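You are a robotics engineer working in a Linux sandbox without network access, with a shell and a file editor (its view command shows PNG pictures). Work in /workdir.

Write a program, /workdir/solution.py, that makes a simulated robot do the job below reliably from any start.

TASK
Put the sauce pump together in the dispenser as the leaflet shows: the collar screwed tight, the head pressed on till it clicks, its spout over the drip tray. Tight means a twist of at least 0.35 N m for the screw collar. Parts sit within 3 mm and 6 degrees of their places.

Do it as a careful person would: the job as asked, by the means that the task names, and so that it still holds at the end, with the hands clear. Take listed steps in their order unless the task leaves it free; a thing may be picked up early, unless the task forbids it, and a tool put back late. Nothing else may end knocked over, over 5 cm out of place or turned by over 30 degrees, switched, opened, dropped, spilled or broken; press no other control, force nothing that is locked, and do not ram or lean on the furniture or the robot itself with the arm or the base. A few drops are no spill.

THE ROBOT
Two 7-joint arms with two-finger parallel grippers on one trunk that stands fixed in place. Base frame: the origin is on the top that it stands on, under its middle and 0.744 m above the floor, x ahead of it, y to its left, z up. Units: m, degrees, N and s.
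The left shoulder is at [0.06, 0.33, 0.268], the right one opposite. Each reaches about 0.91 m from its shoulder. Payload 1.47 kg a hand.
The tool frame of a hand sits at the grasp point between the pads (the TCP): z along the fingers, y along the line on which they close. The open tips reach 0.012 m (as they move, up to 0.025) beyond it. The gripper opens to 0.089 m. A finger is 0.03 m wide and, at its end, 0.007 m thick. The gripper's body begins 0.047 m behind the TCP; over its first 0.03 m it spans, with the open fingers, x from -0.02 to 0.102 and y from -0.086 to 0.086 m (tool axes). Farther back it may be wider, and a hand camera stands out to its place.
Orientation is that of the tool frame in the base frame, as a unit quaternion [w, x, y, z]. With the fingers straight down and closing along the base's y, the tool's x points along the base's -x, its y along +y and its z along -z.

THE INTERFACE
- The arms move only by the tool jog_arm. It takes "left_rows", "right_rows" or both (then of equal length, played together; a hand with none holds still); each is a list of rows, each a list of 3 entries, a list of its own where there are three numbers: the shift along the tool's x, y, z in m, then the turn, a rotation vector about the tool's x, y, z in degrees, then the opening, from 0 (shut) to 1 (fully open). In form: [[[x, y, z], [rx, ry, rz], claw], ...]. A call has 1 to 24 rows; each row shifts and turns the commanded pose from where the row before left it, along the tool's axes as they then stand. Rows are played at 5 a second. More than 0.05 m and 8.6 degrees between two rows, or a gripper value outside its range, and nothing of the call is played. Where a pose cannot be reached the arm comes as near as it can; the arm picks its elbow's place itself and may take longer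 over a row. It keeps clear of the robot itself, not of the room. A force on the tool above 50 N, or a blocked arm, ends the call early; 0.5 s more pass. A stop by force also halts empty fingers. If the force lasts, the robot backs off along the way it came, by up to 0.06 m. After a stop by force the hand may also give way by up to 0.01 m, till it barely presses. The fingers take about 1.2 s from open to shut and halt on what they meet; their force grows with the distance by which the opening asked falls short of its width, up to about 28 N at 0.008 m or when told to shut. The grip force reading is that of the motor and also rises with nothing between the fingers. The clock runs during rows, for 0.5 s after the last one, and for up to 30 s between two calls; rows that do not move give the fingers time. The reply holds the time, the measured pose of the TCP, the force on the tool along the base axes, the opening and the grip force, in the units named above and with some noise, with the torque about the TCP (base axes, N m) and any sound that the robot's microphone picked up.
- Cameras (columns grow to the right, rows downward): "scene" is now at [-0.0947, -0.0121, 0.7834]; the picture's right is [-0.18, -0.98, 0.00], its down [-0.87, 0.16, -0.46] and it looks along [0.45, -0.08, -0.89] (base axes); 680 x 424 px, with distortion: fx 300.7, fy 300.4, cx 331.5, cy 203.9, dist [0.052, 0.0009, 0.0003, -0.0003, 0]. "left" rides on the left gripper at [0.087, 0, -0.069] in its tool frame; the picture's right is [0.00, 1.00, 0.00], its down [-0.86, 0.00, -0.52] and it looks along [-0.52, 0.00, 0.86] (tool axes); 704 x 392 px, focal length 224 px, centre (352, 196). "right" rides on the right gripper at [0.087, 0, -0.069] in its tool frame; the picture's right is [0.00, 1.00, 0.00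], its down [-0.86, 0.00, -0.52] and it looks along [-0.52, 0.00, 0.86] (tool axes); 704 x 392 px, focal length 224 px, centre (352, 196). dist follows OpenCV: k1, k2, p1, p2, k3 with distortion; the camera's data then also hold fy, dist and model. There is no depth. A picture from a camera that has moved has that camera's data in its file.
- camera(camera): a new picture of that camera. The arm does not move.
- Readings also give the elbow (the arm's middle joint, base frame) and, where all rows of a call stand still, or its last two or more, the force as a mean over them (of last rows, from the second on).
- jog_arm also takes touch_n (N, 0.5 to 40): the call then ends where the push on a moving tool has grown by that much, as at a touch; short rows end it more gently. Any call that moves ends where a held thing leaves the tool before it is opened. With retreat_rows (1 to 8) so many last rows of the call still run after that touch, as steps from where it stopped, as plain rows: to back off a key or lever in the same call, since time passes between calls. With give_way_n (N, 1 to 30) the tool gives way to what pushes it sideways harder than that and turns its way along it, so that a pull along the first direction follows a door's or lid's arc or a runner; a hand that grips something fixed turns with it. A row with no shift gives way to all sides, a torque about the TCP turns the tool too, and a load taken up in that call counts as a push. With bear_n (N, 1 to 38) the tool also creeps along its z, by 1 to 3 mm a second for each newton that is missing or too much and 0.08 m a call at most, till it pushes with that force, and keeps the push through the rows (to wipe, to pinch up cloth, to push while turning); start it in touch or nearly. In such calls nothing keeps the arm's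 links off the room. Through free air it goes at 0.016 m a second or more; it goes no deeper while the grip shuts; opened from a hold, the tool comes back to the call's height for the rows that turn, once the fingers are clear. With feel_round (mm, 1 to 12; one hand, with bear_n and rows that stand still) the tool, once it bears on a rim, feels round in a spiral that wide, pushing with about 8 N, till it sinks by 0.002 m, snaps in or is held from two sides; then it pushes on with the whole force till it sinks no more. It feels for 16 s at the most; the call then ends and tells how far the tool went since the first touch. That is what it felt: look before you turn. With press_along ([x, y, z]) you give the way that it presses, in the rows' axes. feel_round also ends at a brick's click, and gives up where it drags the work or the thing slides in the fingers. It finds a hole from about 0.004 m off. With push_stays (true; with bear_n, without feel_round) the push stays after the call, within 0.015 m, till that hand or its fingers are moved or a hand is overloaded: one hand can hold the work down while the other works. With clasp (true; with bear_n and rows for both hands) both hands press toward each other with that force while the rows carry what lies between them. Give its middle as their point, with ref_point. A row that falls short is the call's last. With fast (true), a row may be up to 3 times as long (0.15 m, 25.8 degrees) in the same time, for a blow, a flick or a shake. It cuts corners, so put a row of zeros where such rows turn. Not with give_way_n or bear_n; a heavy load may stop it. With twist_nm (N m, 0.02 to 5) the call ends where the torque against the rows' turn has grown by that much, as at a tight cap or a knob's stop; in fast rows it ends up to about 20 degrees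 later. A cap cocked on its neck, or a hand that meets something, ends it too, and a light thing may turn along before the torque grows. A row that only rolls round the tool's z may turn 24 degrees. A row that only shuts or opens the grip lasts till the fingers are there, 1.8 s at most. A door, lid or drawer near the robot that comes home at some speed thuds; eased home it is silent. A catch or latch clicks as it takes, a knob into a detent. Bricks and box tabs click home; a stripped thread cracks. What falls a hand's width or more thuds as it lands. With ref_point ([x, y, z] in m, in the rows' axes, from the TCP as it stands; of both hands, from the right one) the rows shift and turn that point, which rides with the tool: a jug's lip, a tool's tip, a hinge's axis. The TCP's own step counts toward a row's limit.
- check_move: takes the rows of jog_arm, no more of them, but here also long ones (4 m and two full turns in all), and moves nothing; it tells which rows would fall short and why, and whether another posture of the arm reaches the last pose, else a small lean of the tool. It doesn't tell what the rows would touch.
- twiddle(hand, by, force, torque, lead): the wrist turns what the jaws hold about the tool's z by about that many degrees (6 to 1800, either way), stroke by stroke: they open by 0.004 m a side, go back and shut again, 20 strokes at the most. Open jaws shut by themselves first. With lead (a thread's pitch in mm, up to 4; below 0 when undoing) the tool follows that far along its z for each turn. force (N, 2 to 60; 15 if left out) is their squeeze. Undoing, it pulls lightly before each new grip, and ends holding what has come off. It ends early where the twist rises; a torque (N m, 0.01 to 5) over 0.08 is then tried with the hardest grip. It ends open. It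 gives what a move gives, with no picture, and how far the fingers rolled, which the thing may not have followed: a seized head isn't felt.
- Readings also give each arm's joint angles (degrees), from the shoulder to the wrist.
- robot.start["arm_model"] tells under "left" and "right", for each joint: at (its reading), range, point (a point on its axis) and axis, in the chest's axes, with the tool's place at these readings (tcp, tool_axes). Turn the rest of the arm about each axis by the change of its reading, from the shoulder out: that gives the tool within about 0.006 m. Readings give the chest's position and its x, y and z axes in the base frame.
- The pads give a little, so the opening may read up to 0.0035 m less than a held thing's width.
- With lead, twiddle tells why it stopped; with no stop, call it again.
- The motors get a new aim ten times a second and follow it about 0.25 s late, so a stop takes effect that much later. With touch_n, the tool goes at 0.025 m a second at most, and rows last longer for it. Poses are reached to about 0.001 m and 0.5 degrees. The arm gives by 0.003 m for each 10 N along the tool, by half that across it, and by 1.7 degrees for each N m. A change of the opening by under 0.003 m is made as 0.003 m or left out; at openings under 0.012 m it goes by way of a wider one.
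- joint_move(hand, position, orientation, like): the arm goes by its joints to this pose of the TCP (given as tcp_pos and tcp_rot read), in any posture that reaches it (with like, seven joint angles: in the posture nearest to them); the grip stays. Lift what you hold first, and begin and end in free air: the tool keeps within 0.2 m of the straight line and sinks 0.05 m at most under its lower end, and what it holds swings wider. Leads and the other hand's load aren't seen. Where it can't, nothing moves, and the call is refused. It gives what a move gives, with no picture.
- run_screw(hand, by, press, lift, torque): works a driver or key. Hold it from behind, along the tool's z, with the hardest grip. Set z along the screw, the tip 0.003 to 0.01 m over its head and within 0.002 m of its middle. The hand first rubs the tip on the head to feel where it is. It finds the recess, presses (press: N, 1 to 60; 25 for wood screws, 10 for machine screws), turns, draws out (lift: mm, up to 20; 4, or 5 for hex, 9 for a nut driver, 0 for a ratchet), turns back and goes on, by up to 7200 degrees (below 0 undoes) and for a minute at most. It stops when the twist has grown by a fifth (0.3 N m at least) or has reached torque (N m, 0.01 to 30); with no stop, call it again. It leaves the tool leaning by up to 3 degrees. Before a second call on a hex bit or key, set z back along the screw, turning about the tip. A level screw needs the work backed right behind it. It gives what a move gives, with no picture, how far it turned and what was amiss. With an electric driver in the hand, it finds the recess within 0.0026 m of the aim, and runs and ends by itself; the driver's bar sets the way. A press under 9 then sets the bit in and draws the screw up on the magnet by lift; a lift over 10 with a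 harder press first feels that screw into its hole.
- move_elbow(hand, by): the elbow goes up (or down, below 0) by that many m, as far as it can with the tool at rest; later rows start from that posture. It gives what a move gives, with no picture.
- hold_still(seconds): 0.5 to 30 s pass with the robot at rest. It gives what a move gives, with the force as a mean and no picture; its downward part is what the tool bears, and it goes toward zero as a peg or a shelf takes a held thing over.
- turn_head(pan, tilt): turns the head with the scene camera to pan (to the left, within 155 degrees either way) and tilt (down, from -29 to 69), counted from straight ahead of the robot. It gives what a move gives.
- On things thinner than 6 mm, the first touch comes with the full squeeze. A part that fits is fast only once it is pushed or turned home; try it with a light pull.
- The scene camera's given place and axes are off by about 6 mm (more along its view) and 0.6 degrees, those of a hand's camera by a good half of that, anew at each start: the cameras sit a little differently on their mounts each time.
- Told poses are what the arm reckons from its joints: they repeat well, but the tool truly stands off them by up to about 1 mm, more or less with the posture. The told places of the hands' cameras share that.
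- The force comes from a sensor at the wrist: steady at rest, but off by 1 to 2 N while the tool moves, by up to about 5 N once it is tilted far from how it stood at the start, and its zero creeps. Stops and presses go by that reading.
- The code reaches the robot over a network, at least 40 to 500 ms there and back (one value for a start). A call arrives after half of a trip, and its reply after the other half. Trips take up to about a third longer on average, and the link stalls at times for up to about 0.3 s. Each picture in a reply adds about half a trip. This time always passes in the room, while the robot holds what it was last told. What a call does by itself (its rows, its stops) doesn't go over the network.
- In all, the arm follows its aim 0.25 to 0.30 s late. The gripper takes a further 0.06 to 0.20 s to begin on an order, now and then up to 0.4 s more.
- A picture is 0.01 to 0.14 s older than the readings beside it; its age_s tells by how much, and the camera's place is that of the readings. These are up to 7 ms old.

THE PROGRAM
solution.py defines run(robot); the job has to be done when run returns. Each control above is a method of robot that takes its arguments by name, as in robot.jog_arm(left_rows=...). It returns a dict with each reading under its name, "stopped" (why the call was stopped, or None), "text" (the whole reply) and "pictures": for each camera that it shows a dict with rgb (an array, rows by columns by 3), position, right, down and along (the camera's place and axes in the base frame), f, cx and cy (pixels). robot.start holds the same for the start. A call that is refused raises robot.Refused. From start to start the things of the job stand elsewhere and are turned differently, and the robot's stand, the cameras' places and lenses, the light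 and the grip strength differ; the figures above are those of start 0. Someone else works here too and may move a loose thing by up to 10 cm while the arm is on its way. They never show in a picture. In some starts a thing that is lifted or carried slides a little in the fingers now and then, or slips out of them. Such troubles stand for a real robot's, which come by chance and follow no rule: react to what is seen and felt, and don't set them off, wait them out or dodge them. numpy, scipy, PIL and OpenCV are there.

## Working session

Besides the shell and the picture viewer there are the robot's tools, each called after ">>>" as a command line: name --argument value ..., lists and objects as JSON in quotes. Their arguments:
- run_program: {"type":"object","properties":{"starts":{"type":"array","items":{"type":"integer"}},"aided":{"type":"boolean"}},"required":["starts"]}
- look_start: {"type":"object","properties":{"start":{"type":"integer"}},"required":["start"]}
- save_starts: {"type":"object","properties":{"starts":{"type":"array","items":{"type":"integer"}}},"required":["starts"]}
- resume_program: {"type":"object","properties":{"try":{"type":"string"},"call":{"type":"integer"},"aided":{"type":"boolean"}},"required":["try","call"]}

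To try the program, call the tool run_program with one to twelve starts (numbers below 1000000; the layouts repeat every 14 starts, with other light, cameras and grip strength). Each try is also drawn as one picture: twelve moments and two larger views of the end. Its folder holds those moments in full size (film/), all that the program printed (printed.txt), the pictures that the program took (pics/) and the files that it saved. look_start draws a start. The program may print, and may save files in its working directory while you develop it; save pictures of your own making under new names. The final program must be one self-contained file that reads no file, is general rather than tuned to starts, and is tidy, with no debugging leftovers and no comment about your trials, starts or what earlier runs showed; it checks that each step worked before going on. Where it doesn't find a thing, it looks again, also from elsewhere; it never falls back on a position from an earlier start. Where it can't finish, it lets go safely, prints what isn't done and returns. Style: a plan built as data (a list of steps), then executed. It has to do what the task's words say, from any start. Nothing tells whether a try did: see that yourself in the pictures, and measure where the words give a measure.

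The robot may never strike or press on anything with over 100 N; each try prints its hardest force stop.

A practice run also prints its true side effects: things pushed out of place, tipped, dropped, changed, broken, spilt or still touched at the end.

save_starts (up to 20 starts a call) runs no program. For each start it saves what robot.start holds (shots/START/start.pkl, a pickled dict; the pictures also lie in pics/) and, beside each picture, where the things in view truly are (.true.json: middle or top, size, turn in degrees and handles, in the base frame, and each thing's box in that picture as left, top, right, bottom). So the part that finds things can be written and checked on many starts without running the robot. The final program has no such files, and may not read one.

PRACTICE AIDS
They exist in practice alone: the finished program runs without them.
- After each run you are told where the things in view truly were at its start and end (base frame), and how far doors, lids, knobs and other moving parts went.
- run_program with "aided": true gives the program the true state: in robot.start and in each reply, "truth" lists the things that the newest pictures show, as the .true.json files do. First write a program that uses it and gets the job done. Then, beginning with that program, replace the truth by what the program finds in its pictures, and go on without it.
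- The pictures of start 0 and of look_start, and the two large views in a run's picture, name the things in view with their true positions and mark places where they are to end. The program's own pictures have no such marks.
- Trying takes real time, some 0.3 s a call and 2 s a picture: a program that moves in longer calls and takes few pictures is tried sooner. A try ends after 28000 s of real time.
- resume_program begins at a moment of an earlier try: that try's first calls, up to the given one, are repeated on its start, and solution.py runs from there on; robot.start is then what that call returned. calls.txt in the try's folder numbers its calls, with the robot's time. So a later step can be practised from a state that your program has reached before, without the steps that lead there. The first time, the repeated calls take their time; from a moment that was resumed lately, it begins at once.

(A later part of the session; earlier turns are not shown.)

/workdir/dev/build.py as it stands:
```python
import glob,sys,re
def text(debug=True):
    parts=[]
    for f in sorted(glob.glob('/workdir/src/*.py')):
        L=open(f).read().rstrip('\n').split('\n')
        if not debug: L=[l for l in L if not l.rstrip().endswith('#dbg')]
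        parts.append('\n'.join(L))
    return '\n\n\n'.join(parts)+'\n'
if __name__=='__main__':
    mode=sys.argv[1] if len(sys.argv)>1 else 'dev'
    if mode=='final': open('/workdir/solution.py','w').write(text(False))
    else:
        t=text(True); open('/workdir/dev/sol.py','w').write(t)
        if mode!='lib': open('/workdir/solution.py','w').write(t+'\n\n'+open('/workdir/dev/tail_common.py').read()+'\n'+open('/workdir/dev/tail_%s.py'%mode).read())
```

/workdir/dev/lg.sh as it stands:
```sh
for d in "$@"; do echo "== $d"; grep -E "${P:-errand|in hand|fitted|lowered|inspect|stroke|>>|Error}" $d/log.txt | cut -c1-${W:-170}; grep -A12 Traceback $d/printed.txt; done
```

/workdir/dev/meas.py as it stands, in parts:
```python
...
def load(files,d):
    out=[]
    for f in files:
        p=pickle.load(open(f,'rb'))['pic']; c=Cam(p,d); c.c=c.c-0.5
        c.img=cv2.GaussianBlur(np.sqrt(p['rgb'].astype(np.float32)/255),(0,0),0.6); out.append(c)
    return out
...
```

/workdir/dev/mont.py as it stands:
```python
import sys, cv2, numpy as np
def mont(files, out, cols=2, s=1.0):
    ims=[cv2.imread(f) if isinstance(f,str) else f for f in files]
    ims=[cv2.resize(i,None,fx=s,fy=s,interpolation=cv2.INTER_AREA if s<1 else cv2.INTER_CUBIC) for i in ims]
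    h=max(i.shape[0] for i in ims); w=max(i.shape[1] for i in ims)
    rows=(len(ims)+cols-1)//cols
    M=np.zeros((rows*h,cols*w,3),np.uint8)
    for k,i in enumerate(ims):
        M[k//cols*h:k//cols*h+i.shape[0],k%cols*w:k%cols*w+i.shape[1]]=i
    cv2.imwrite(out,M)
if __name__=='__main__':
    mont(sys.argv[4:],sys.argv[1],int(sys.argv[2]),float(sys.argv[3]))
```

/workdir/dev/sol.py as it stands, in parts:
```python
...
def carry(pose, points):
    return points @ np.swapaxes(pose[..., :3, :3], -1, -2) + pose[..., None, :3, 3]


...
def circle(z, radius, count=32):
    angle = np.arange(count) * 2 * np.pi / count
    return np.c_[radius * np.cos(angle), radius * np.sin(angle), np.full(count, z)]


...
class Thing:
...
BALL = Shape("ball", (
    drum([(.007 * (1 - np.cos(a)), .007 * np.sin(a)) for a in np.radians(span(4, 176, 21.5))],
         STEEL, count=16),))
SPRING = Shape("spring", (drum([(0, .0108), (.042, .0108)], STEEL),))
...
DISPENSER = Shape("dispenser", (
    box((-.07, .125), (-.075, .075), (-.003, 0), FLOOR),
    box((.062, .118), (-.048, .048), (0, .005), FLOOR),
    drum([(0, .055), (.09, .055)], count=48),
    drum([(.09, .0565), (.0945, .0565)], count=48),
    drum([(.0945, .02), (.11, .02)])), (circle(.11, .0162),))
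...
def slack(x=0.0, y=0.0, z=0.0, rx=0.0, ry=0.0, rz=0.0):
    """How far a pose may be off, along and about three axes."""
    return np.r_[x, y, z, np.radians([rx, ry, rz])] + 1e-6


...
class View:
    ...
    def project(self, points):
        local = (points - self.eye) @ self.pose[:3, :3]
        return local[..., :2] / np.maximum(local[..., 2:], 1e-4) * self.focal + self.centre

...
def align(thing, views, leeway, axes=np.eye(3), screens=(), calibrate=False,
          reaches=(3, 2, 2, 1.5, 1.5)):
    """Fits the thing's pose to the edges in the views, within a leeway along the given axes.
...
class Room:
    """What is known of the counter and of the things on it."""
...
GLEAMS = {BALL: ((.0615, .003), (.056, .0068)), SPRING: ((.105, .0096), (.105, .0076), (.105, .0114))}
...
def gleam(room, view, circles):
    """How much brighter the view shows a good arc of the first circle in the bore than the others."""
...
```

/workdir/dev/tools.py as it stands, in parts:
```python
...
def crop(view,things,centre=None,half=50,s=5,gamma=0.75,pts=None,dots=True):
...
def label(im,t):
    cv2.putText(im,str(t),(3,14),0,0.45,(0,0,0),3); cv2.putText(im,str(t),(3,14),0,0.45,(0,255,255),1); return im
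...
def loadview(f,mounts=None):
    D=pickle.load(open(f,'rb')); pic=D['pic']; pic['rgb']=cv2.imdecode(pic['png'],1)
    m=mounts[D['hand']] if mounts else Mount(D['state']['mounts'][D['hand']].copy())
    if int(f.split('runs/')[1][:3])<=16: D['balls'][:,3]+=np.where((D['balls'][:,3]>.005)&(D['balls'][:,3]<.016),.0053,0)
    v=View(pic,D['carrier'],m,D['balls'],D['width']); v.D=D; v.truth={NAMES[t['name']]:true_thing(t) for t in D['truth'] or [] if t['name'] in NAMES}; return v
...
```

>>> run_program --starts '[132,133,134,135,136,137,138,139]' --aided true

```text
start 132: the program ran to its end; ended at 879 s after 518 calls; force stops 0; side effects: none; picture: runs/023_start132/film.png
truly, at the start (base frame, m): pump barrel middle [0.584, 0.22, 0.046], turned 135.0 degrees; valve ball middle [0.647, 0.403, 0.0], turned 126.0 degrees; pump spring middle [0.205, 0.223, 0.003], turned 53.0 degrees; pump plunger middle [0.12, 0.097, 0.025], turned -47.0 degrees; portion ring middle [0.359, 0.318, 0.0], turned -147.0 degrees; screw collar middle [0.06, -0.16, 0.007], turned 30.0 degrees; pump head middle [0.026, 0.133, 0.007], turned -106.0 degrees; sauce pump leaflet middle [0.573, -0.039, 0.125], turned -127.0 degrees; drying stand middle [0.523, 0.291, 0.024], turned -147.0 degrees
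truly, at the end (base frame, m): pump barrel middle [0.336, 0.128, 0.066], turned 110.0 degrees; pump plunger middle [0.12, 0.097, 0.025], turned -47.0 degrees; portion ring middle [0.359, 0.318, 0.0], turned -147.0 degrees; screw collar middle [0.06, -0.16, 0.007], turned 30.0 degrees; pump head middle [0.026, 0.133, 0.007], turned -106.0 degrees; drying stand middle [0.523, 0.291, 0.024], turned -147.0 degrees; sauce pump leaflet middle [0.573, -0.039, 0.125], turned -127.0 degrees
Trying to put the spring into the barrel: the spring does not show on the pump.
Trying to put the spring into the barrel: I cannot find the spring.
Trying to put the spring into the barrel: I cannot find the spring.
Trying to put the spring into the barrel: I cannot find the spring.
Trying to put the spring into the barrel: I cannot find the spring.
Trying to put the spring into the barrel: I cannot find the spring.
Not done: put the spring into the barrel; push the plunger into the barrel; set the collar on the neck; screw the collar tight; slide the portion ring onto the stem; press the head on till it clicks; point the spout over the drip tray; take the hands clear.

start 133: the program ran to its end; ended at 586 s after 338 calls; force stops 0; side effects: none; picture: runs/023_start133/film.png
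truly, at the start (base frame, m): pump barrel middle [0.799, 0.279, 0.048], turned -146.0 degrees; valve ball middle [0.471, 0.263, 0.001], turned -62.0 degrees; pump spring middle [0.353, 0.217, 0.005], turned 163.0 degrees; pump plunger middle [0.384, 0.238, 0.027], turned 92.0 degrees; portion ring middle [0.312, 0.284, 0.001], turned 119.0 degrees; screw collar middle [0.185, 0.148, 0.008], turned -128.0 degrees; pump head middle [0.18, -0.028, 0.009], turned -109.0 degrees; sauce pump leaflet middle [0.545, -0.144, 0.127], turned -167.0 degrees
truly, at the end (base frame, m): portion ring middle [0.409, 0.079, 0.132], turned 88.0 degrees; screw collar middle [0.409, 0.079, 0.111], turned -3.0 degrees; pump head middle [0.401, 0.113, 0.172], turned -167.0 degrees; sauce pump leaflet middle [0.545, -0.144, 0.127], turned -167.0 degrees
Trying to put the spring into the barrel: the fingers met something on their way to the spring.
Trying to put the spring into the barrel: the spring has moved.
The pump is put together.

start 134: the program ran to its end; ended at 371 s after 172 calls; force stops 0; side effects: none; picture: runs/023_start134/film.png
truly, at the start (base frame, m): pump barrel middle [0.201, -0.155, 0.056], turned 37.0 degrees; valve ball middle [0.456, -0.175, 0.001], turned -16.0 degrees; pump spring middle [0.514, -0.263, 0.015], turned 38.0 degrees; pump plunger middle [0.822, -0.258, 0.027], turned -100.0 degrees; portion ring middle [0.627, -0.277, 0.001], turned -7.0 degrees; screw collar middle [0.753, -0.276, 0.008], turned 163.0 degrees; pump head middle [0.776, -0.119, 0.009], turned -163.0 degrees; drying stand middle [0.299, -0.165, 0.025], turned 9.0 degrees; sauce pump leaflet middle [0.707, 0.183, 0.127], turned -18.0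 degrees
truly, at the end (base frame, m): pump barrel middle [0.201, -0.155, 0.056], turned 37.0 degrees; valve ball middle [0.456, -0.175, 0.001], turned -16.0 degrees; pump spring middle [0.514, -0.263, 0.015], turned 38.0 degrees; pump plunger middle [0.822, -0.258, 0.027], turned -100.0 degrees; portion ring middle [0.627, -0.277, 0.001], turned -7.0 degrees; screw collar middle [0.753, -0.276, 0.008], turned 163.0 degrees; pump head middle [0.776, -0.119, 0.009], turned -163.0 degrees; drying stand middle [0.299, -0.165, 0.025], turned 9.0 degrees
Trying to put the barrel into the dispenser's neck: the barrel is not where it was.
Trying to put the barrel into the dispenser's neck: I cannot find the barrel.
Trying to put the barrel into the dispenser's neck: the barrel is not where it was.
Trying to put the barrel into the dispenser's neck: the barrel is not where it was.
Trying to put the barrel into the dispenser's neck: the barrel is not where it was.
Trying to put the barrel into the dispenser's neck: the barrel is not where it was.
Not done: put the barrel into the dispenser's neck; drop the ball into the barrel; put the spring into the barrel; push the plunger into the barrel; set the collar on the neck; screw the collar tight; slide the portion ring onto the stem; press the head on till it clicks; point the spout over the drip tray; take the hands clear.

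start 135: the program ran to its end; ended at 507 s after 320 calls; force stops 0; side effects: none; picture: runs/023_start135/film.png
truly, at the start (base frame, m): pump barrel middle [0.306, 0.258, 0.061], turned 32.0 degrees; valve ball middle [0.366, 0.43, 0.007], turned -65.0 degrees; pump spring middle [0.451, 0.277, 0.021], turned -69.0 degrees; pump plunger middle [-0.098, -0.116, 0.032], turned -71.0 degrees; portion ring middle [0.064, 0.221, 0.007], turned -55.0 degrees; screw collar middle [0.202, 0.35, 0.014], turned 158.0 degrees; pump head middle [0.125, -0.02, 0.014], turned 31.0 degrees; sauce pump leaflet middle [0.501, 0.031, 0.132], turned -139.0 degrees; drying stand middle [0.39, 0.319, 0.031], turned -130.0 degrees
truly, at the end (base frame, m): pump barrel middle [0.245, 0.145, 0.073], turned 31.0 degrees; valve ball middle [0.245, 0.145, 0.058], turned -79.0 degrees; pump spring middle [0.245, 0.143, 0.088], turned -130.0 degrees; pump plunger middle [0.245, 0.145, 0.141], turned -134.0 degrees; portion ring middle [0.245, 0.145, 0.138], turned 7.0 degrees; screw collar middle [0.244, 0.145, 0.117], turned -61.0 degrees; pump head middle [0.219, 0.168, 0.177], turned -134.0 degrees; sauce pump leaflet middle [0.501, 0.031, 0.132], turned -139.0 degrees; drying stand middle [0.39, 0.319, 0.031], turned -130.0 degrees
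The pump is put together.

start 136: the program ran to its end; ended at 494 s after 331 calls; force stops 0; side effects: none; picture: runs/023_start136/film.png
truly, at the start (base frame, m): pump barrel middle [0.141, -0.22, 0.051], turned -19.0 degrees; valve ball middle [0.188, -0.034, 0.004], turned -7.0 degrees; pump spring middle [0.236, 0.133, 0.018], turned 12.0 degrees; pump plunger middle [0.107, -0.079, 0.03], turned 105.0 degrees; portion ring middle [0.294, -0.325, 0.004], turned 12.0 degrees; screw collar middle [0.4, -0.23, 0.011], turned 149.0 degrees; pump head middle [0.471, -0.393, 0.012], turned -32.0 degrees; sauce pump leaflet middle [0.508, 0.052, 0.13], turned -42.0 degrees
truly, at the end (base frame, m): pump plunger middle [0.283, -0.098, 0.139], turned 125.0 degrees; portion ring middle [0.283, -0.098, 0.135], turned 19.0 degrees; screw collar middle [0.282, -0.098, 0.114], turned -30.0 degrees; pump head middle [0.256, -0.119, 0.174], turned -52.0 degrees; drying stand middle [0.106, 0.076, 0.028], turned -53.0 degrees; sauce pump leaflet middle [0.508, 0.052, 0.13], turned -42.0 degrees
Trying to press the head on till it clicks: the fingers did not close on the head.
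Trying to press the head on till it clicks: the head has moved.
The pump is put together.

start 137: the program ran to its end; ended at 421 s after 308 calls; force stops 0; side effects: none; picture: runs/023_start137/film.png
truly, at the start (base frame, m): pump barrel middle [0.287, 0.002, 0.047], turned -97.0 degrees; valve ball middle [0.299, -0.304, 0.001], turned -156.0 degrees; pump spring middle [0.231, 0.102, 0.015], turned -81.0 degrees; pump plunger middle [0.127, -0.08, 0.026], turned -142.0 degrees; portion ring middle [0.426, -0.388, 0.001], turned -168.0 degrees; screw collar middle [0.472, -0.226, 0.008], turned 68.0 degrees; pump head middle [0.532, -0.495, 0.008], turned 146.0 degrees; sauce pump leaflet middle [0.594, -0.027, 0.126], turned -38.0 degrees; drying stand middle [0.154, 0.019, 0.025], turned -54.0 degrees
truly, at the end (base frame, m): pump plunger middle [0.326, -0.158, 0.135], turned -122.0 degrees; portion ring middle [0.326, -0.159, 0.132], turned -132.0 degrees; screw collar middle [0.326, -0.159, 0.111], turned -100.0 degrees; pump head middle [0.298, -0.178, 0.175], turned -55.0 degrees; sauce pump leaflet middle [0.594, -0.027, 0.126], turned -38.0 degrees
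Trying to set the collar on the neck: the fingers did not close on the collar.
Trying to set the collar on the neck: the collar has moved.
The pump is put together.

start 138: the program ran to its end; ended at 792 s after 457 calls; force stops 0; side effects: none; picture: runs/023_start138/film.png
truly, at the start (base frame, m): pump barrel middle [0.09, -0.003, 0.048], turned -29.0 degrees; valve ball middle [0.236, -0.017, 0.001], turned -74.0 degrees; pump spring middle [-0.002, -0.201, 0.015], turned 68.0 degrees; pump plunger middle [0.047, -0.559, 0.027], turned -129.0 degrees; portion ring middle [0.233, -0.474, 0.001], turned 162.0 degrees; screw collar middle [0.259, -0.56, 0.008], turned -141.0 degrees; pump head middle [0.186, -0.68, 0.009], turned 143.0 degrees; sauce pump leaflet middle [0.393, -0.275, 0.127], turned -92.0 degrees; drying stand middle [0.172, -0.02, 0.025], turned -93.0 degrees
truly, at the end (base frame, m): pump plunger middle [0.195, -0.266, 0.136], turned -27.0 degrees; portion ring middle [0.195, -0.266, 0.132], turned -126.0 degrees; screw collar middle [0.195, -0.266, 0.111], turned 102.0 degrees; pump head middle [0.16, -0.264, 0.172], turned -93.0 degrees; sauce pump leaflet middle [0.393, -0.275, 0.127], turned -92.0 degrees; drying stand middle [0.172, -0.019, 0.025], turned -93.0 degrees
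Trying to put the barrel into the dispenser's neck: the barrel has slipped out of the fingers.
Trying to press the head on till it clicks: the left arm was stopped on its way: refused: it found no way there; nothing moved.
Trying to take the hands clear: there is no free way for the right arm.
Trying to take the hands clear: there is no free way for the right arm.
Trying to take the hands clear: there is no free way for the right arm.
Trying to take the hands clear: there is no free way for the right arm.
Trying to take the hands clear: there is no free way for the right arm.
Trying to take the hands clear: there is no free way for the right arm.
Not done: take the hands clear.

start 139: the program ran to its end; ended at 734 s after 409 calls; force stops 0; side effects: none; picture: runs/023_start139/film.png
truly, at the start (base frame, m): pump barrel middle [0.168, 0.122, 0.044], turned -39.0 degrees; valve ball middle [0.174, 0.05, -0.003], turned 60.0 degrees; pump spring middle [0.006, -0.121, 0.011], turned 86.0 degrees; pump plunger middle [0.403, -0.206, 0.023], turned 142.0 degrees; portion ring middle [0.079, -0.219, -0.003], turned -134.0 degrees; screw collar middle [0.241, -0.297, 0.004], turned 124.0 degrees; pump head middle [0.395, -0.327, 0.005], turned 16.0 degrees; sauce pump leaflet middle [0.491, 0.01, 0.123], turned -59.0 degrees
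truly, at the end (base frame, m): pump plunger middle [0.265, -0.091, 0.132], turned 141.0 degrees; portion ring middle [0.265, -0.09, 0.128], turned 116.0 degrees; screw collar middle [0.265, -0.09, 0.107], turned -53.0 degrees; pump head middle [0.354, -0.238, 0.002], turned -39.0 degrees; sauce pump leaflet middle [0.491, 0.01, 0.123], turned -59.0 degrees; drying stand middle [0.076, 0.07, 0.021], turned -49.0 degrees
Trying to press the head on till it clicks: the fingers did not close on the head.
Trying to press the head on till it clicks: the head is not where it was.
Trying to press the head on till it clicks: there is no free way for the left arm.
Trying to press the head on till it clicks: the fingers did not close on the head.
Trying to press the head on till it clicks: the fingers did not close on the head.
Trying to press the head on till it clicks: the fingers did not close on the head.
Not done: press the head on till it clicks; point the spout over the drip tray; take the hands clear.
```

```bash
cd /workdir && P="errand|in hand|lowered|inspect|stroke|>>|gripped|lost" W=150 bash dev/lg.sh runs/023_start132 runs/023_start133 | head -80
```

```text
== runs/023_start132
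errand barrel left True 1.8 tilt 0 lean 0 [  12.   13.    0.  103.    0.   64. -108.] [  36.  -26.   -0.  137.    0.   69. -111.]
   gripped barrel 0.0376 27.9 [0.1 0.6 0.3]
   in hand ('err', [0.3, -0.2, 0.1], 'lean 0.7/1', '') 0.0376
   lowered to 0.0174 of 0.016098581747275825 0.022
   inspect barrel 0.48 ([0.0, -0.0, 0.5], [-0.0, -0.0, -0.0]) ('err', [-0.0, -0.5, 0.8], 'lean 0.0/0', '')
errand ball left True 2.5 tilt 0 lean 0 [ -7.  30.   0.  95.   0.  55. -97.] [ 36. -21.  -0. 147.   0.  54. -96.]
   gripped ball 0.014 27.6 [0.1 0.4 0.2]
   in hand ('err', [1.1, -0.1, 0.0], 'lean 0.1/0', '') 0.014
   lowered to 0.125 of 0.12468641898321689 0.13
   inspect ball 0.56 ('err', [-0.8, -0.6, 0.4], 'lean 0.0/92', '')
errand spring right False 1.4 tilt 90 lean 90 [ 77.  27.  -0.  99.   0.  55. 113.] [ 68. -10.  -0. 147.  -0.  43. 104.]
   gripped spring 0.022 27.8 [-0.2  0.1  0. ]
errand spring right True 5.4 tilt 45 lean 90 [  40.   -1.   -2.  143.   49.   64. -139.] [41. 35.  0. 78. 35. 95. 48.]
   gripped spring 0.022 28.1 [-0.4 -0.1 -0.1]
   in hand ('err', [1.2, -0.5, 1.6], 'lean 0.3/178', '') 0.022
   lowered to 0.1068 of 0.10635827691775493 0.112
   inspect spring 0.15 ('err', [-0.5, -1.5, -1.6], 'lean 0.0/180', '')
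   inspect spring 0.14 ('err', [0.6, -1.5, -1.2], 'lean 0.0/180', '')
   inspect spring 0.14 ('err', [0.3, -1.1, -1.3], 'lean 0.0/180', '')
>> Trying to put the spring into the barrel: the spring does not show on the pump.
   inspect spring 0.1 ('err', [0.4, -0.9, -1.4], 'lean 0.0/180', '')
   inspect spring 0.13 ('err', [-0.2, -0.3, -1.4], 'lean 0.0/180', '')
   inspect spring 0.13 ('err', [-0.8, -1.2, -1.6], 'lean 0.0/180', '')
>> Trying to put the spring into the barrel: I cannot find the spring.
   inspect spring 0.1 ('err', [0.6, -1.2, -1.1], 'lean 0.0/180', '')
   inspect spring 0.13 ('err', [0.1, -1.1, -1.4], 'lean 0.0/180', '')
   inspect spring 0.15 ('err', [-0.9, -0.7, -1.8], 'lean 0.0/180', '')
>> Trying to put the spring into the barrel: I cannot find the spring.
   inspect spring 0.09 ('err', [-1.1, -1.4, -2.5], 'lean 0.0/180', '')
   inspect spring 0.12 ('err', [-0.1, -0.5, -1.5], 'lean 0.0/180', '')
   inspect spring 0.12 ('err', [0.4, -0.9, -1.3], 'lean 0.0/180', '')
>> Trying to put the spring into the barrel: I cannot find the spring.
   inspect spring 0.13 ('err', [-1.0, -1.3, -2.0], 'lean 0.0/180', '')
   inspect spring 0.13 ('err', [0.0, -0.9, -1.7], 'lean 0.0/180', '')
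   inspect spring 0.08 ('err', [0.3, -0.8, -1.2], 'lean 0.0/180', '')
>> Trying to put the spring into the barrel: I cannot find the spring.
   inspect spring 0.11 ('err', [0.8, -1.2, -1.1], 'lean 0.0/180', '')
   inspect spring 0.13 ('err', [0.4, -1.3, -1.3], 'lean 0.0/180', '')
   inspect spring 0.11 ('err', [-0.3, -1.5, -1.4], 'lean 0.0/180', '')
>> Trying to put the spring into the barrel: I cannot find the spring.
>> Not done: put the spring into the barrel; push the plunger into the barrel; set the collar on the neck; screw the collar tight; slide the portion r
== runs/023_start133
errand barrel left True 2.2 tilt 20 lean 0 [   7.   47.    1.   56.  -14.   62. -137.] [ 35.   8.  -0. 100.   1.  92.   2.]
   gripped barrel 0.0389 27.1 [ 0.  -0.2 -0.1]
   in hand ('err', [1.2, 0.1, 0.9], 'lean 0.2/0', '') 0.0389
   lowered to 0.0171 of 0.0168005651242685 0.022
   inspect barrel 0.48 ([0.0, 0.0, -1.5], [-0.0, -0.0, -0.0]) ('err', [0.0, -0.3, -2.4], 'lean 0.0/0', '')
errand ball left True 2.0 tilt 0 lean 0 [  9.  -1.  -0. 137.   0.  44.   9.] [ 36.  -4.   0. 130.   0.  54.   3.]
   gripped ball 0.0139 27.7 [-0.2 -0.3  0.2]
   in hand ('err', [-0.5, 0.0, 0.7], 'lean 0.3/0', '') 0.0139
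   lowered to 0.1241 of 0.12408077186586094 0.13
   inspect ball 0.75 ('err', [-0.6, -0.1, -0.8], 'lean 0.0/132', '')
errand spring right False 1.8 tilt 90 lean 90 [ 62.  35.   0.  86.  -0.  59. -10.] [ 65.  -1.   0. 136.  -0.  44.  29.]
>> Trying to put the spring into the barrel: the fingers met something on their way to the spring.
errand spring left False 2.6 tilt 90 lean 90 [ 22. -26.   1. 160.   0.  46. -93.] [ 57. -15.  -0. 151.   0.  44.  13.]
>> Trying to put the spring into the barrel: the spring has moved.
errand spring left False 2.2 tilt 90 lean 90 [ 21. -21.   0. 157.   0.  45. -87.] [ 58. -18.  -0. 154.   0.  44. -86.]
   gripped spring 0.0221 27.5 [-0.2 -0.1  0.4]
errand spring left True 5.6 tilt 45 lean 90 [ 84.   2.   1. 139. -39.  72. 146.] [ 49.  29.  -0.  87. -20. 105. -27.]
   gripped spring 0.0221 27.9 [-0.4 -0.1  0.6]
   in hand ('err', [0.2, -0.4, 0.9], 'lean 0.3/179', '') 0.0221
   lowered to 0.1051 of 0.10620979063175212 0.112
   inspect spring 0.21 ('err', [-1.6, -0.5, -1.4], 'lean 0.0/180', '')
errand plunger left True 2.0 tilt 0 lean 0 [  16.  -20.    0.  150.    0.   50. -119.] [  36.   -7.    0.  127.    0.   60. -117.]
   gripped plunger 0.012 27.2 [-0.3 -0.3  0.3]
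   in hand ('err', [0.3, -0.1, 1.7], 'lean 0.4/0', '') 0.012
   lowered to 0.1195 of 0.104 0.1225
   inspect plunger 0.36 ([-0.0, -0.0, 0.5], [0.0, -0.0, -0.0]) ('err', [-0.9, -1.2, -0.8], 'lean 0.0/0', '')
errand collar right True 2.9 tilt 0 lean 0 [  75.   11.    0.  120.   -0.   49. -135.] [  21.   14.   32.  100.   -8.   68. -107.]
   gripped collar 0.0516 27.6 [0.5 0.1 0.1]
   in hand ('err', [-0.3, 0.8, 0.9], 'lean 0.4/0', '') 0.0516
   lowered to 0.107 of 0.098 0.111
   inspect collar 0.43 ([-0.0, -0.0, 7.0], [0.0, -0.0, -0.0]) ('err', [-0.2, 0.4, -1.5], 'lean 0.0/0', '')
   stroke right 195.0
   inspect collar 0.38 ([0.0, 0.0, -1.0], [-0.0, 0.0, 0.0]) ('err', [0.9, 0.7, -1.0], 'lean 0.0/0', '')
errand portion ring right True 3.4 tilt 0 lean 0 [  48.   49.   33.   69.  -26.   69. -115.] [  22.   15.   31.  101.   -9.   67. -107.]
   gripped portion ring 0.024 27.9 [ 0.   0.1 -0.1]
   in hand ('err', [0.9, 0.1, 2.6], 'lean 0.3/0', '') 0.024
   lowered to 0.1269 of 0.12740743740258462 0.131
```

```bash
cd /workdir && cat dev/t23.py dev/t25.py; cat src/30_vision.py
```

```text
from tools import *
ims=[]
for d in sys.argv[1:]:
    n={}
    for f in sorted(glob.glob(d+'/v???.pkl')):
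        D=pickle.load(open(f,'rb'))
        if D['tag'] in ('check ball','check spring'):
            n[D['tag']]=n.get(D['tag'],0)+1
            if n[D['tag']]>3: continue
            v=loadview(f); P=D['state']['dispenser']
            c=v.project(carry(P,np.array([[0,0,.09]]))[0])
            pts=carry(P,np.vstack([circle(.105,.0098,12),circle(.1245,.0125,12)]))
            ims.append(label(crop(v,[],c,half=36,s=2.6,gamma=.7,pts=pts),d[14:]+' '+D['tag'][-6:]))
mont(ims,'v/a.png',8)
from tools import *
R={}
for d in sorted(glob.glob('runs/0[1-9][0-9]_*')):
    if int(d[5:8])<17: continue
    for f in sorted(glob.glob(d+'/v???.pkl')):
        D=pickle.load(open(f,'rb'))
        if D['tag'] in ('check ball','check spring') or D['tag'].startswith('bore'):
            v=loadview(f); P=D['state']['dispenser']; room=Room(Thing(DISPENSER,P),[])
            e=room.dispenser.local(v.eye)
            if np.hypot(*e[:2])>.015 or e[2]>.26 or not v.shows(carry(P,np.array([[0,0,.06]]))[0]): continue
            room.dispenser=align(room.dispenser,[v],slack(.002,.002,.001,rz=.3))
            for sh in GLEAMS: R.setdefault((sh.name,sh.name in D['state']['fitted'] or D['tag'].endswith('spring'),D['tag'].endswith('spring')),[]).append(round(float(gleam(room,v,GLEAMS[sh])),2))
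for k,x in sorted(R.items()): x=sorted(x); print(k,len(x),x[:8],x[-8:])
# ---------------------------------------------------------------- pictures and edges

BINS = 12
IN_PLACE = np.zeros((1, 3))
MOUNT_SLACK = np.r_[[0.005] * 3, np.radians([0.4] * 3)]


def slack(x=0.0, y=0.0, z=0.0, rx=0.0, ry=0.0, rz=0.0):
    """How far a pose may be off, along and about three axes."""
    return np.r_[x, y, z, np.radians([rx, ry, rz])] + 1e-6


@dataclass(eq=False)
class Mount:
    """Where a camera sits on what carries it."""
    pose: np.ndarray


def told_pose(picture):
    axes = np.transpose([picture[key] for key in ("right", "down", "along")])
    return frame(Rotation.from_matrix(axes).as_matrix(), picture["position"])


class View:
    """A picture without distortion, its camera, and the balls of the robot that block it."""

    def __init__(self, picture, carrier, mount, balls, width=None):
        self.carrier, self.mount, self.balls, self.width = carrier, mount, balls, width
        self.focal = np.array([picture["f"], picture.get("fy", picture["f"])])
        self.centre = np.array([picture["cx"], picture["cy"]]) - 0.5
        self.rgb = np.asarray(picture["rgb"], np.uint8)
        self.field = np.full(self.rgb.shape[:2], 255, np.uint8)
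        if "dist" in picture:
            lens = np.vstack([np.c_[np.diag(self.focal), self.centre], Z]), np.array(picture["dist"])
            self.rgb, self.field = cv2.undistort(self.rgb, *lens), cv2.undistort(self.field, *lens)
        if width is not None:
            self.field[int(0.87 * len(self.field)):] = 0  # the gripper's own body
        self.size = np.array(self.rgb.shape[1::-1])
        self.corners = {}
        self.uncover()

    @property
    def pose(self):
        return self.carrier @ self.mount.pose

    @property
    def eye(self):
        return self.pose[:3, 3]

    def project(self, points):
        local = (points - self.eye) @ self.pose[:3, :3]
        return local[..., :2] / np.maximum(local[..., 2:], 1e-4) * self.focal + self.centre

    def on_level(self, pixels, z):
        """Where the rays through pixels meet a level plane."""
        rays = np.c_[(pixels - self.centre) / self.focal, np.ones(len(pixels))] @ self.pose[:3, :3].T
        return self.eye + rays * (z - self.eye[2]) / np.minimum(rays[:, 2:], -1e-3)

    def index(self, points):
        """Row and column of the pixels that show points."""
        pixels = np.clip(np.rint(self.project(points)), 0, self.size - 1).astype(int)
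        return pixels[..., 1], pixels[..., 0]

    def paint(self, canvas, points, value):
        """Fills the outline of the points' convex hull, as far as it lies before the camera."""
        depth = (points - self.eye) @ self.pose[:3, 2] - 0.01
        front, back = depth > 0, depth <= 0
        if front.any():
            share = (depth[front, None] / (depth[front, None] - depth[back]))[..., None]
            cuts = points[front, None] * (1 - share) + points[back] * share
            pixels = self.project(np.vstack([points[front], cuts.reshape(-1, 3)]))
            cv2.fillConvexPoly(canvas, cv2.convexHull(np.rint(pixels * 8).astype(np.int32)), value, shift=3)

    def uncover(self):
        """Works out, for each pixel, how far the view is free of the robot."""
        self.range = np.full(self.rgb.shape[:2], 9.0, np.float32)
        sight, radii = self.balls[:, :3] - self.eye, self.balls[:, 3]
        distance, pose = np.linalg.norm(sight, axis=1), self.pose
        across = unit(np.cross(sight, pose[:3, 1]))
        axes = np.stack([across, np.cross(unit(sight), across), across], 1)
        for k in np.argsort(radii - distance):
            if sight[k] @ pose[:3, 2] > 1.1 * radii[k]:
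                radius = radii[k] / np.sqrt(1 - (radii[k] / distance[k]) ** 2)
                rim = self.balls[k, :3] + circle(0, radius, 12) @ axes[k]
                self.paint(self.range, rim, distance[k] - 0.7 * radii[k])
        self.range = cv2.erode(self.range * (self.field == 255), np.ones((5, 5)), borderValue=0)

    def cover(self, thing, border=0.003):
        """Blanks out a thing that is accounted for; of its floors, only the rims."""
        for solid in thing.shape.solids:
            blank, outward = np.zeros_like(self.field), border * np.sign(solid.corners - solid.middle)
            self.paint(blank, carry(thing.pose, solid.corners + outward), 1)
            if solid.colour == FLOOR:
                face = (solid.corners - 1.5 * outward * (1, 1, 0))[outward[:, 2] > 0]
                self.paint(blank, carry(thing.pose, face), 0)
            self.range[blank > 0] = 0

    def read(self, image, points, *layers):
        """An image's values at points, and which of the points are shown."""
        rows, columns = self.index(points)
        shown = np.linalg.norm(points - self.eye, axis=-1) < self.range[rows, columns]
        return image[(*layers, rows, columns)], shown

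    def shows(self, points):
        return self.read(self.range, points)[1]

    @cached_property
    def tone(self):
        return cv2.GaussianBlur(np.sqrt(self.rgb.astype(np.float32) / 255), (0, 0), 0.6)

    @cached_property
    def slopes(self):
        return [cv2.Scharr(self.tone, -1, *order, scale=1 / 32) for order in ((1, 0), (0, 1))]

    @cached_property
    def edginess(self):
        """For each direction and pixel, how clear an edge runs there (0 to 255)."""
        du, dv = self.slopes
        uu, uv, vv = ((a * b).sum(2) for a, b in ((du, du), (du, dv), (dv, dv)))
        total = uu + vv
        floor = 0.02 ** 2 + 0.15 * cv2.dilate(total, np.ones((3, 3)))
        layers = []
        for angle in np.arange(BINS) * np.pi / BINS:
            cos, sin = float(np.cos(angle)), float(np.sin(angle))
            across = cos * cos * uu + 2 * cos * sin * uv + sin * sin * vv
            layers.append((255 * across / (across + 5 * (total - across) + floor)).clip(0, 255))
        return np.array(layers).astype(np.uint8)

    @cached_property
    def greenness(self):
        red, green, blue = np.moveaxis(np.log(self.tone + 0.05), 2, 0)
        return np.clip((green - np.maximum(red, blue) - 0.015) / 0.04, 0, 1)

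    def stir(self, reach):
        """For each pixel, how strong an edge that is not blanked out lies within reach (0 to 1)."""
        du, dv = self.slopes
        strength = np.sqrt((du * du + dv * dv).sum(2)) * (self.range > 1)
        disc = cv2.getStructuringElement(cv2.MORPH_ELLIPSE, (2 * int(reach) + 1,) * 2)
        return np.clip((cv2.dilate(strength, disc) - 0.03) / 0.06, 0, 1)

    def glitter(self, window):
        """How much the picture changes in every direction within a window (0 to 1)."""
        if window not in self.corners:
            change = cv2.cornerMinEigenVal(self.tone.mean(2), window).clip(0)
            self.corners[window] = change / (change + 0.012 ** 2)
        return self.corners[window]

    def outline(self, thing, screens=()):
        """The thing's edge points that no screen hides, and their normals in the picture."""
        points, tangents = thing.outline(self.eye)
        for screen in screens:
            seen = ~screen.hides(points, self.eye)
            points, tangents = points[seen], tangents[seen]
        along = unit(self.project(points + 1e-4 * tangents) - self.project(points))
        return points, np.c_[-along[:, 1], along[:, 0]]

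    def silhouette(self, thing):
        """The points where the thing ends in the picture, and their outward normals."""
        points, normals = self.outline(thing)
        beyond = self.eye + 2 * (points - self.eye)
        aside = 0.0015 * normals @ self.pose[:3, :2].T
        ahead, behind = (thing.hides(beyond + side * aside, self.eye) for side in (1, -1))
        return points[ahead != behind], (normals * np.where(ahead, -1, 1)[:, None])[ahead != behind]

    def step_across(self, image, points, outward, depth):
        """How much greater an image is just inside silhouette points than just outside."""
        pixels = self.project(points).astype(np.float32)
        inner, outer = (cv2.remap(image, pixels + (side * outward).astype(np.float32), None,
                                  cv2.INTER_LINEAR) for side in (-depth, depth))
        return inner - outer

    def nearest_edges(self, points, normals, reach):
        """Distance in pixels along the normals to the best edge nearby, and its weight."""
        steps = span(-reach - 1, reach + 1, 0.25)
        line = (self.project(points)[:, None] + steps[:, None] * normals[:, None]).astype(np.float32)
        tones = cv2.remap(self.tone, line[..., 0], line[..., 1], cv2.INTER_CUBIC,
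                          borderMode=cv2.BORDER_REPLICATE)
        slope = np.linalg.norm(tones[:, 4:] - tones[:, :-4], axis=2)
        before, here, after, steps = slope[:, :-2], slope[:, 1:-1], slope[:, 2:], steps[3:-3]
        peaks = np.where((here >= before) & (here > after), here, 0)
        best = np.arange(len(points)), np.argmax(peaks * np.exp(-0.5 * (steps / reach) ** 2), 1)
        bend = np.minimum(before[best] - 2 * here[best] + after[best], -1e-9)
        offset = steps[best[1]] + np.clip(0.125 * (before[best] - after[best]) / bend, -0.2, 0.2)
        return offset, np.clip(peaks[best] / 0.08, 0, 1)


def evidence(gauge):
    """Makes a measure for a thing at many offsets: the mean of what the gauge reads in the
    views, held down where they show little of it, the more so the stricter it is."""
    def measure(thing, views, offsets=IN_PLACE, strictness=0.25):
        found, asked = np.zeros(len(offsets)), 0.2
        for view in views:
            values, shown = gauge(thing, view, offsets[:, None])
            count = max(shown.shape[1], 1)
            share = shown.sum(1) / count
            found = found + share * (values * shown).sum(1) / count
            asked = asked + share * (share + strictness * (1 - share))
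        return found / asked
    return measure


@evidence
def support(thing, view, offsets):
    """Edges along the thing's outline."""
    points, normals = view.outline(thing)
    bins = np.rint(heading(normals) * BINS / 180).astype(int) % BINS
    values, shown = view.read(view.edginess, points + offsets, bins)
    return values / 255, shown


@evidence
def pallor(thing, view, offsets):
    """The thing standing out pale from its surroundings."""
    points, outward = view.silhouette(thing)
    step = view.step_across(np.log(view.tone[..., 2] + 0.1), points + offsets, outward, 2)
    return np.clip(step / 0.2, -1, 1), view.shows(points + offsets)


@evidence
def verdure(thing, view, offsets):
    """Green on the thing's green solid."""
    solid = next(solid for solid in thing.shape.solids if solid.colour == GREEN)
    return view.read(view.greenness, carry(thing.pose, solid.core) + offsets)


@evidence
def sparkle(thing, view, offsets):
    """Glints all over a steel thing, and none round it."""
    scale = view.focal[0] / np.linalg.norm(thing.middle - view.eye)
    glitter = view.glitter(2 * int(np.clip(0.002 * scale, 1, 4)) + 1)
    points, outward = view.silhouette(thing)
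    beside = points + 0.0045 * outward @ view.pose[:3, :2].T
    inner, shown = view.read(glitter, thing.middle + 0.6 * (points - thing.middle) + offsets)
    outer, bare = view.read(glitter, beside + offsets)
    return inner - 1.5 * outer * bare, shown


def search(candidates, views, offsets, measure=support):
    """The candidate and offset that measure best, and that measure."""
    scores = np.array([measure(thing, views, offsets) for thing in candidates])
    which, where = np.unravel_index(scores.argmax(), scores.shape)
    return candidates[which].moved(shift(offsets[where])), scores.max()


def align(thing, views, leeway, axes=np.eye(3), screens=(), calibrate=False,
          reaches=(3, 2, 2, 1.5, 1.5)):
    """Fits the thing's pose to the edges in the views, within a leeway along the given axes.

    With calibrate, the views' common mount is fitted too, also to the fingers that they show.
    """
    thing = replace(thing)
    stiffness = np.r_[leeway, MOUNT_SLACK if calibrate else slack()] ** -2.0
    gone = np.zeros(12)
    for reach in reaches:
        slopes, offsets, weights = [np.zeros((0, 12))], [[]], [[]]
        for view in views:
            points, normals = view.outline(thing, screens)
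            shown = view.shows(points)
            sights = [(points[shown], normals[shown], 1)]
            if calibrate:
                sights.append((*finger_edges(view), 0))
            for points, normals, free in sights:
                if len(points):
                    offset, weight = view.nearest_edges(points, normals, reach)
                    local = (points - view.eye) @ view.pose[:3, :3]
                    pull = normals * view.focal / local[:, 2:]
                    pull = np.c_[pull, -(pull * local[:, :2]).sum(1) / local[:, 2]]
                    push = free * pull @ view.pose[:3, :3].T
                    slopes.append(np.c_[push @ axes, np.cross(points - thing.middle, push) @ axes,
                                        -pull, -np.cross(local, pull)])
                    offsets.append(offset)
                    weights.append(weight ** 2)
        slopes, offsets, weights = (np.concatenate(rows) for rows in (slopes, offsets, weights))
        step = np.zeros(12)
        for scale in (reach, reach / 2, reach / 3, reach / 4):
            trust = weights / (1 + ((offsets - slopes @ step) / scale) ** 2)
            step = np.linalg.solve(slopes.T * trust @ slopes + np.diag(stiffness),
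                                   slopes.T * trust @ offsets - stiffness * gone)
        gone += step
        pivot = frame(axes, thing.middle)
        thing.pose = pivot @ twist(step[:6]) @ inverse(pivot) @ thing.pose
        if calibrate:
            views[0].mount.pose = views[0].mount.pose @ twist(step[6:])
    return thing


def finger_edges(view):
    """The points and normals where a hand camera sees its own fingertips against the scene."""
    own = Thing(fingers(view.width), view.carrier)
    points, outward = view.silhouette(own)
    local = own.local(points)
    depth = np.where(abs(local[:, 1]) > view.width / 2 + 0.004, 0.015, 0.03)
    keep = local[:, 2] > fingertip(view.width) - depth
    return points[keep], outward[keep]


def centre_on_fingers(view):
    """Shifts a hand camera's mount roughly into place: where its dark fingers show best."""
    points, outward = finger_edges(view)
    offsets = grid(*[span(-0.012, 0.012, 0.0008)] * 3)
    points = points - (offsets @ view.pose[:3, :3].T)[:, None]
    step = view.step_across(np.log(view.tone.max(2) + 0.05), points, outward, 1.5)
    view.mount.pose = view.mount.pose @ shift(offsets[np.clip(step, -0.4, 0.4).sum(1).argmin()])
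    view.uncover()
```

```bash
cd /workdir && cat > dev/t23.py <<'EOF'
from tools import *
ims=[]
for d in sys.argv[1:]:
    n={}
    for f in sorted(glob.glob(d+'/v???.pkl')):
        D=pickle.load(open(f,'rb'))
        if D['tag'] in ('check ball','check spring'):
            n[D['tag']]=n.get(D['tag'],0)+1
            if n[D['tag']]>1: continue
            v=loadview(f); P=D['state']['dispenser']; room=Room(Thing(DISPENSER,P),[])
            room.dispenser=align(room.dispenser,[v],slack(.002,.002,.001,rz=.3)); P=room.dispenser.pose
            c=v.project(carry(P,np.array([[0,0,.09]]))[0])
            pts=carry(P,np.vstack([circle(.105,.0098,4),circle(.1245,.0125,12)]))
            ims.append(label(crop(v,[],c,half=32,s=3,gamma=.7,pts=pts),d[14:]+' '+D['tag'][-4:]+' %.2f %.2f'%tuple(gleam(room,v,GLEAMS[s]) for s in (BALL,SPRING))))
mont(ims,'v/a.png',6)
EOF
python dev/t23.py runs/023_start13[2356789] runs/022_start11[23]
```

```text
(no output)
```

View /workdir/v/a.png

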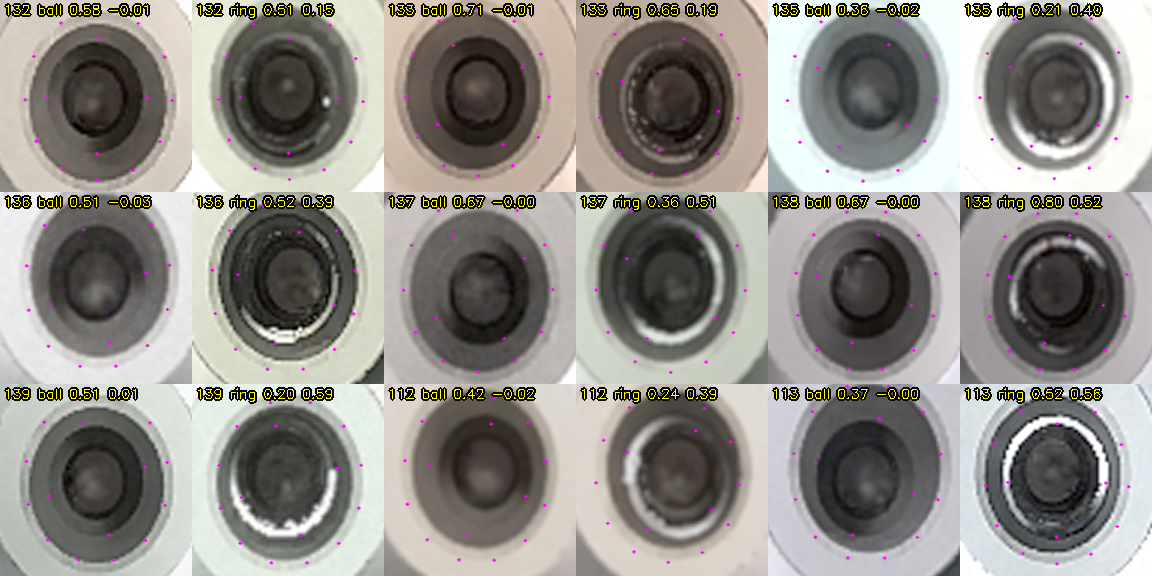

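```bash
cd /workdir && awk '/errand spring right False/,/errand spring left True/' runs/023_start133/log.txt | grep -v travel | cut -c1-190 | head -48
```

```text
errand spring right False 1.8 tilt 90 lean 90 [ 62.  35.   0.  86.  -0.  59. -10.] [ 65.  -1.   0. 136.  -0.  44.  29.]
   picture 17 right pick spring t=172 cpu=40
   review portion ring 0.6 [ 0.2  1.  -0.2] ('err', [0.6, 1.3, -0.9], 'lean 0.0/0', '')
   review plunger 0.42 [ 0.  -0.1  0.1] ('err', [0.7, 0.6, -1.1], 'lean 0.0/0', '')
   review spring 0.67 [ 0.4  4.8 -0.5] ('err', [1.0, 5.0, -1.0], 'lean 90.0/90', '')
   glide [ 4.8 -1.3 73.8] off [-0.6  0.3  0.4] [0.2 0.1 0.1] F [0.3 0.3 0.1] q [ 60.  42.   3.  87.  -2.  51. -14.]  
   picture 18 right pick spring t=176 cpu=41
   review portion ring 0.62 [ 0.   0.8 -0.2] ('err', [0.4, 1.1, -0.8], 'lean 0.0/0', '')
   review spring 0.74 [1.6 4.4 0. ] ('err', [2.6, 9.4, -1.0], 'lean 90.0/90', '')
   glide [ 4.9  0.8 10.6] off [0.  0.2 0.4] [-0.3  0.2  0.1] F [ 0.1  0.  -0.3] q [62. 44.  1. 85. -0. 51. -2.]  
   glide [-0.1  0.1 16.4] off [0.2 0.9 8.5] [-0.1 -0.5  0.1] F [-0.5  0.4  0.3] q [62. 44.  0. 86. -1. 50. -1.] stopped in row 1 (right hand): the force on the tool changed 
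>> Trying to put the spring into the barrel: the fingers met something on their way to the spring.
   glide [  0.2   0.8 -92. ] off [ 0.4 -1.1  0.1] [-0.   0.3  0.1] F [-0.5  0.1 -0.7] q [61. 37.  1. 82. -1. 61. -2.]  
errand spring left False 2.6 tilt 90 lean 90 [ 22. -26.   1. 160.   0.  46. -93.] [ 57. -15.  -0. 151.   0.  44.  13.]
   picture 19 left pick spring t=196 cpu=47
   review spring 0.61 [-1.6 -5.6  0. ] ('err', [1.0, 3.8, -1.0], 'lean 90.0/90', '')
   glide [ -0.7 -16.1  73.1] off [-1.   0.3 -0.8] [0.2 0.6 0. ] F [-0.5 -0.3  0. ] q [ 21.  -8.   2. 161.   1.  28. -82.]  
   picture 20 left pick spring t=199 cpu=47
   review spring 0.73 [-1.2 -5.6  0. ] ('err', [-0.2, -1.8, -1.0], 'lean 90.0/90', '')
>> Trying to put the spring into the barrel: the spring has moved.
   glide [ -2.4  16.2 -73.1] off [-0.2  0.1  0.6] [-0.  -0.2 -0. ] F [-0.2 -0.3  0. ] q [ 21. -26.   2. 160.   1.  46. -83.]  
errand spring left False 2.2 tilt 90 lean 90 [ 21. -21.   0. 157.   0.  45. -87.] [ 58. -18.  -0. 154.   0.  44. -86.]
   picture 21 left pick spring t=211 cpu=54
   review portion ring 0.57 [-0.5 -1.4 -0.2] ('err', [-0.2, -1.1, -0.9], 'lean 0.0/0', '')
   review plunger 0.41 [ 0.8 -1.6  0. ] ('err', [-0.5, -0.8, -1.1], 'lean 0.0/0', '')
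   review spring 0.65 [-0.4  0.4 -0. ] ('err', [-0.6, -1.4, -1.0], 'lean 90.0/90', '')
   glide [-0.1  0.7 72.9] off [-0.2  0.3  0.2] [-0.4  0.1 -0.2] F [-0.3 -0.3  0.3] q [ 21.  -8.   0. 161.   1.  28. -85.]  
   picture 22 left pick spring t=215 cpu=54
   review spring 0.75 [ 0.6 -1.4  0. ] ('err', [-0.0, -2.8, -1.0], 'lean 90.0/90', '')
   glide [ 1.3 -1.3 11.5] off [-0.2 -0.6  0.1] [0.1 0.1 0.2] F [-0.1 -0.4  0.3] q [ 21.  -5.   1. 160.   0.  25. -84.]  
   glide [-0.6 -0.1 16.1] off [-0.1  0.6 -1. ] [0.1 0.1 0.3] F [-0.1 -0.3  0.3] q [ 21.  -2.   1. 161.  -0.  21. -84.]  
   gripped spring 0.0221 27.5 [-0.2 -0.1  0.4]
   picture 23 left grip spring t=221 cpu=55
   glide [ -0.   0. -12.] off [0.2 0.  0.1] [-0.  0.  0.] F [-0.1 -0.3 -0.1] q [ 21.  -4.   1. 161.   0.  24. -84.]  
   glide [ -0.1   0.1 -88. ] off [-0.3 -0.4  1.2] [ 0.  -0.   0.2] F [ 0.  -0.5  0. ] q [ 21. -21.   1. 156.   0.  45. -84.]  
   glide [-1.3 -0.2 88.7] off [-0.2  0.8 -0.7] [ 0.1 -0.3  0.1] F [ 0.  -0.3  0. ] q [ 56.  -2.   2. 158.  -1.  24. -86.]  
   glide [ 0.4 -0.8 21.3] off [ 0.9  0.2 10. ] [ 0.1 -0.3 -0. ] F [ 0.  -0.3  0.5] q [ 56.   1.   2. 158.  -1.  22. -86.] stopped in row 6 (left hand): the force on the tool changed  
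   glide [  -0.6    0.  -100.7] off [0.1 0.7 0.6] [-0.1 -0.  -0.1] F [ 0.1 -0.5  0.2] q [ 56. -18.   2. 154.   0.  44. -87.]  
errand spring left True 5.6 tilt 45 lean 90 [ 84.   2.   1. 139. -39.  72. 146.] [ 49.  29.  -0.  87. -20. 105. -27.]
```

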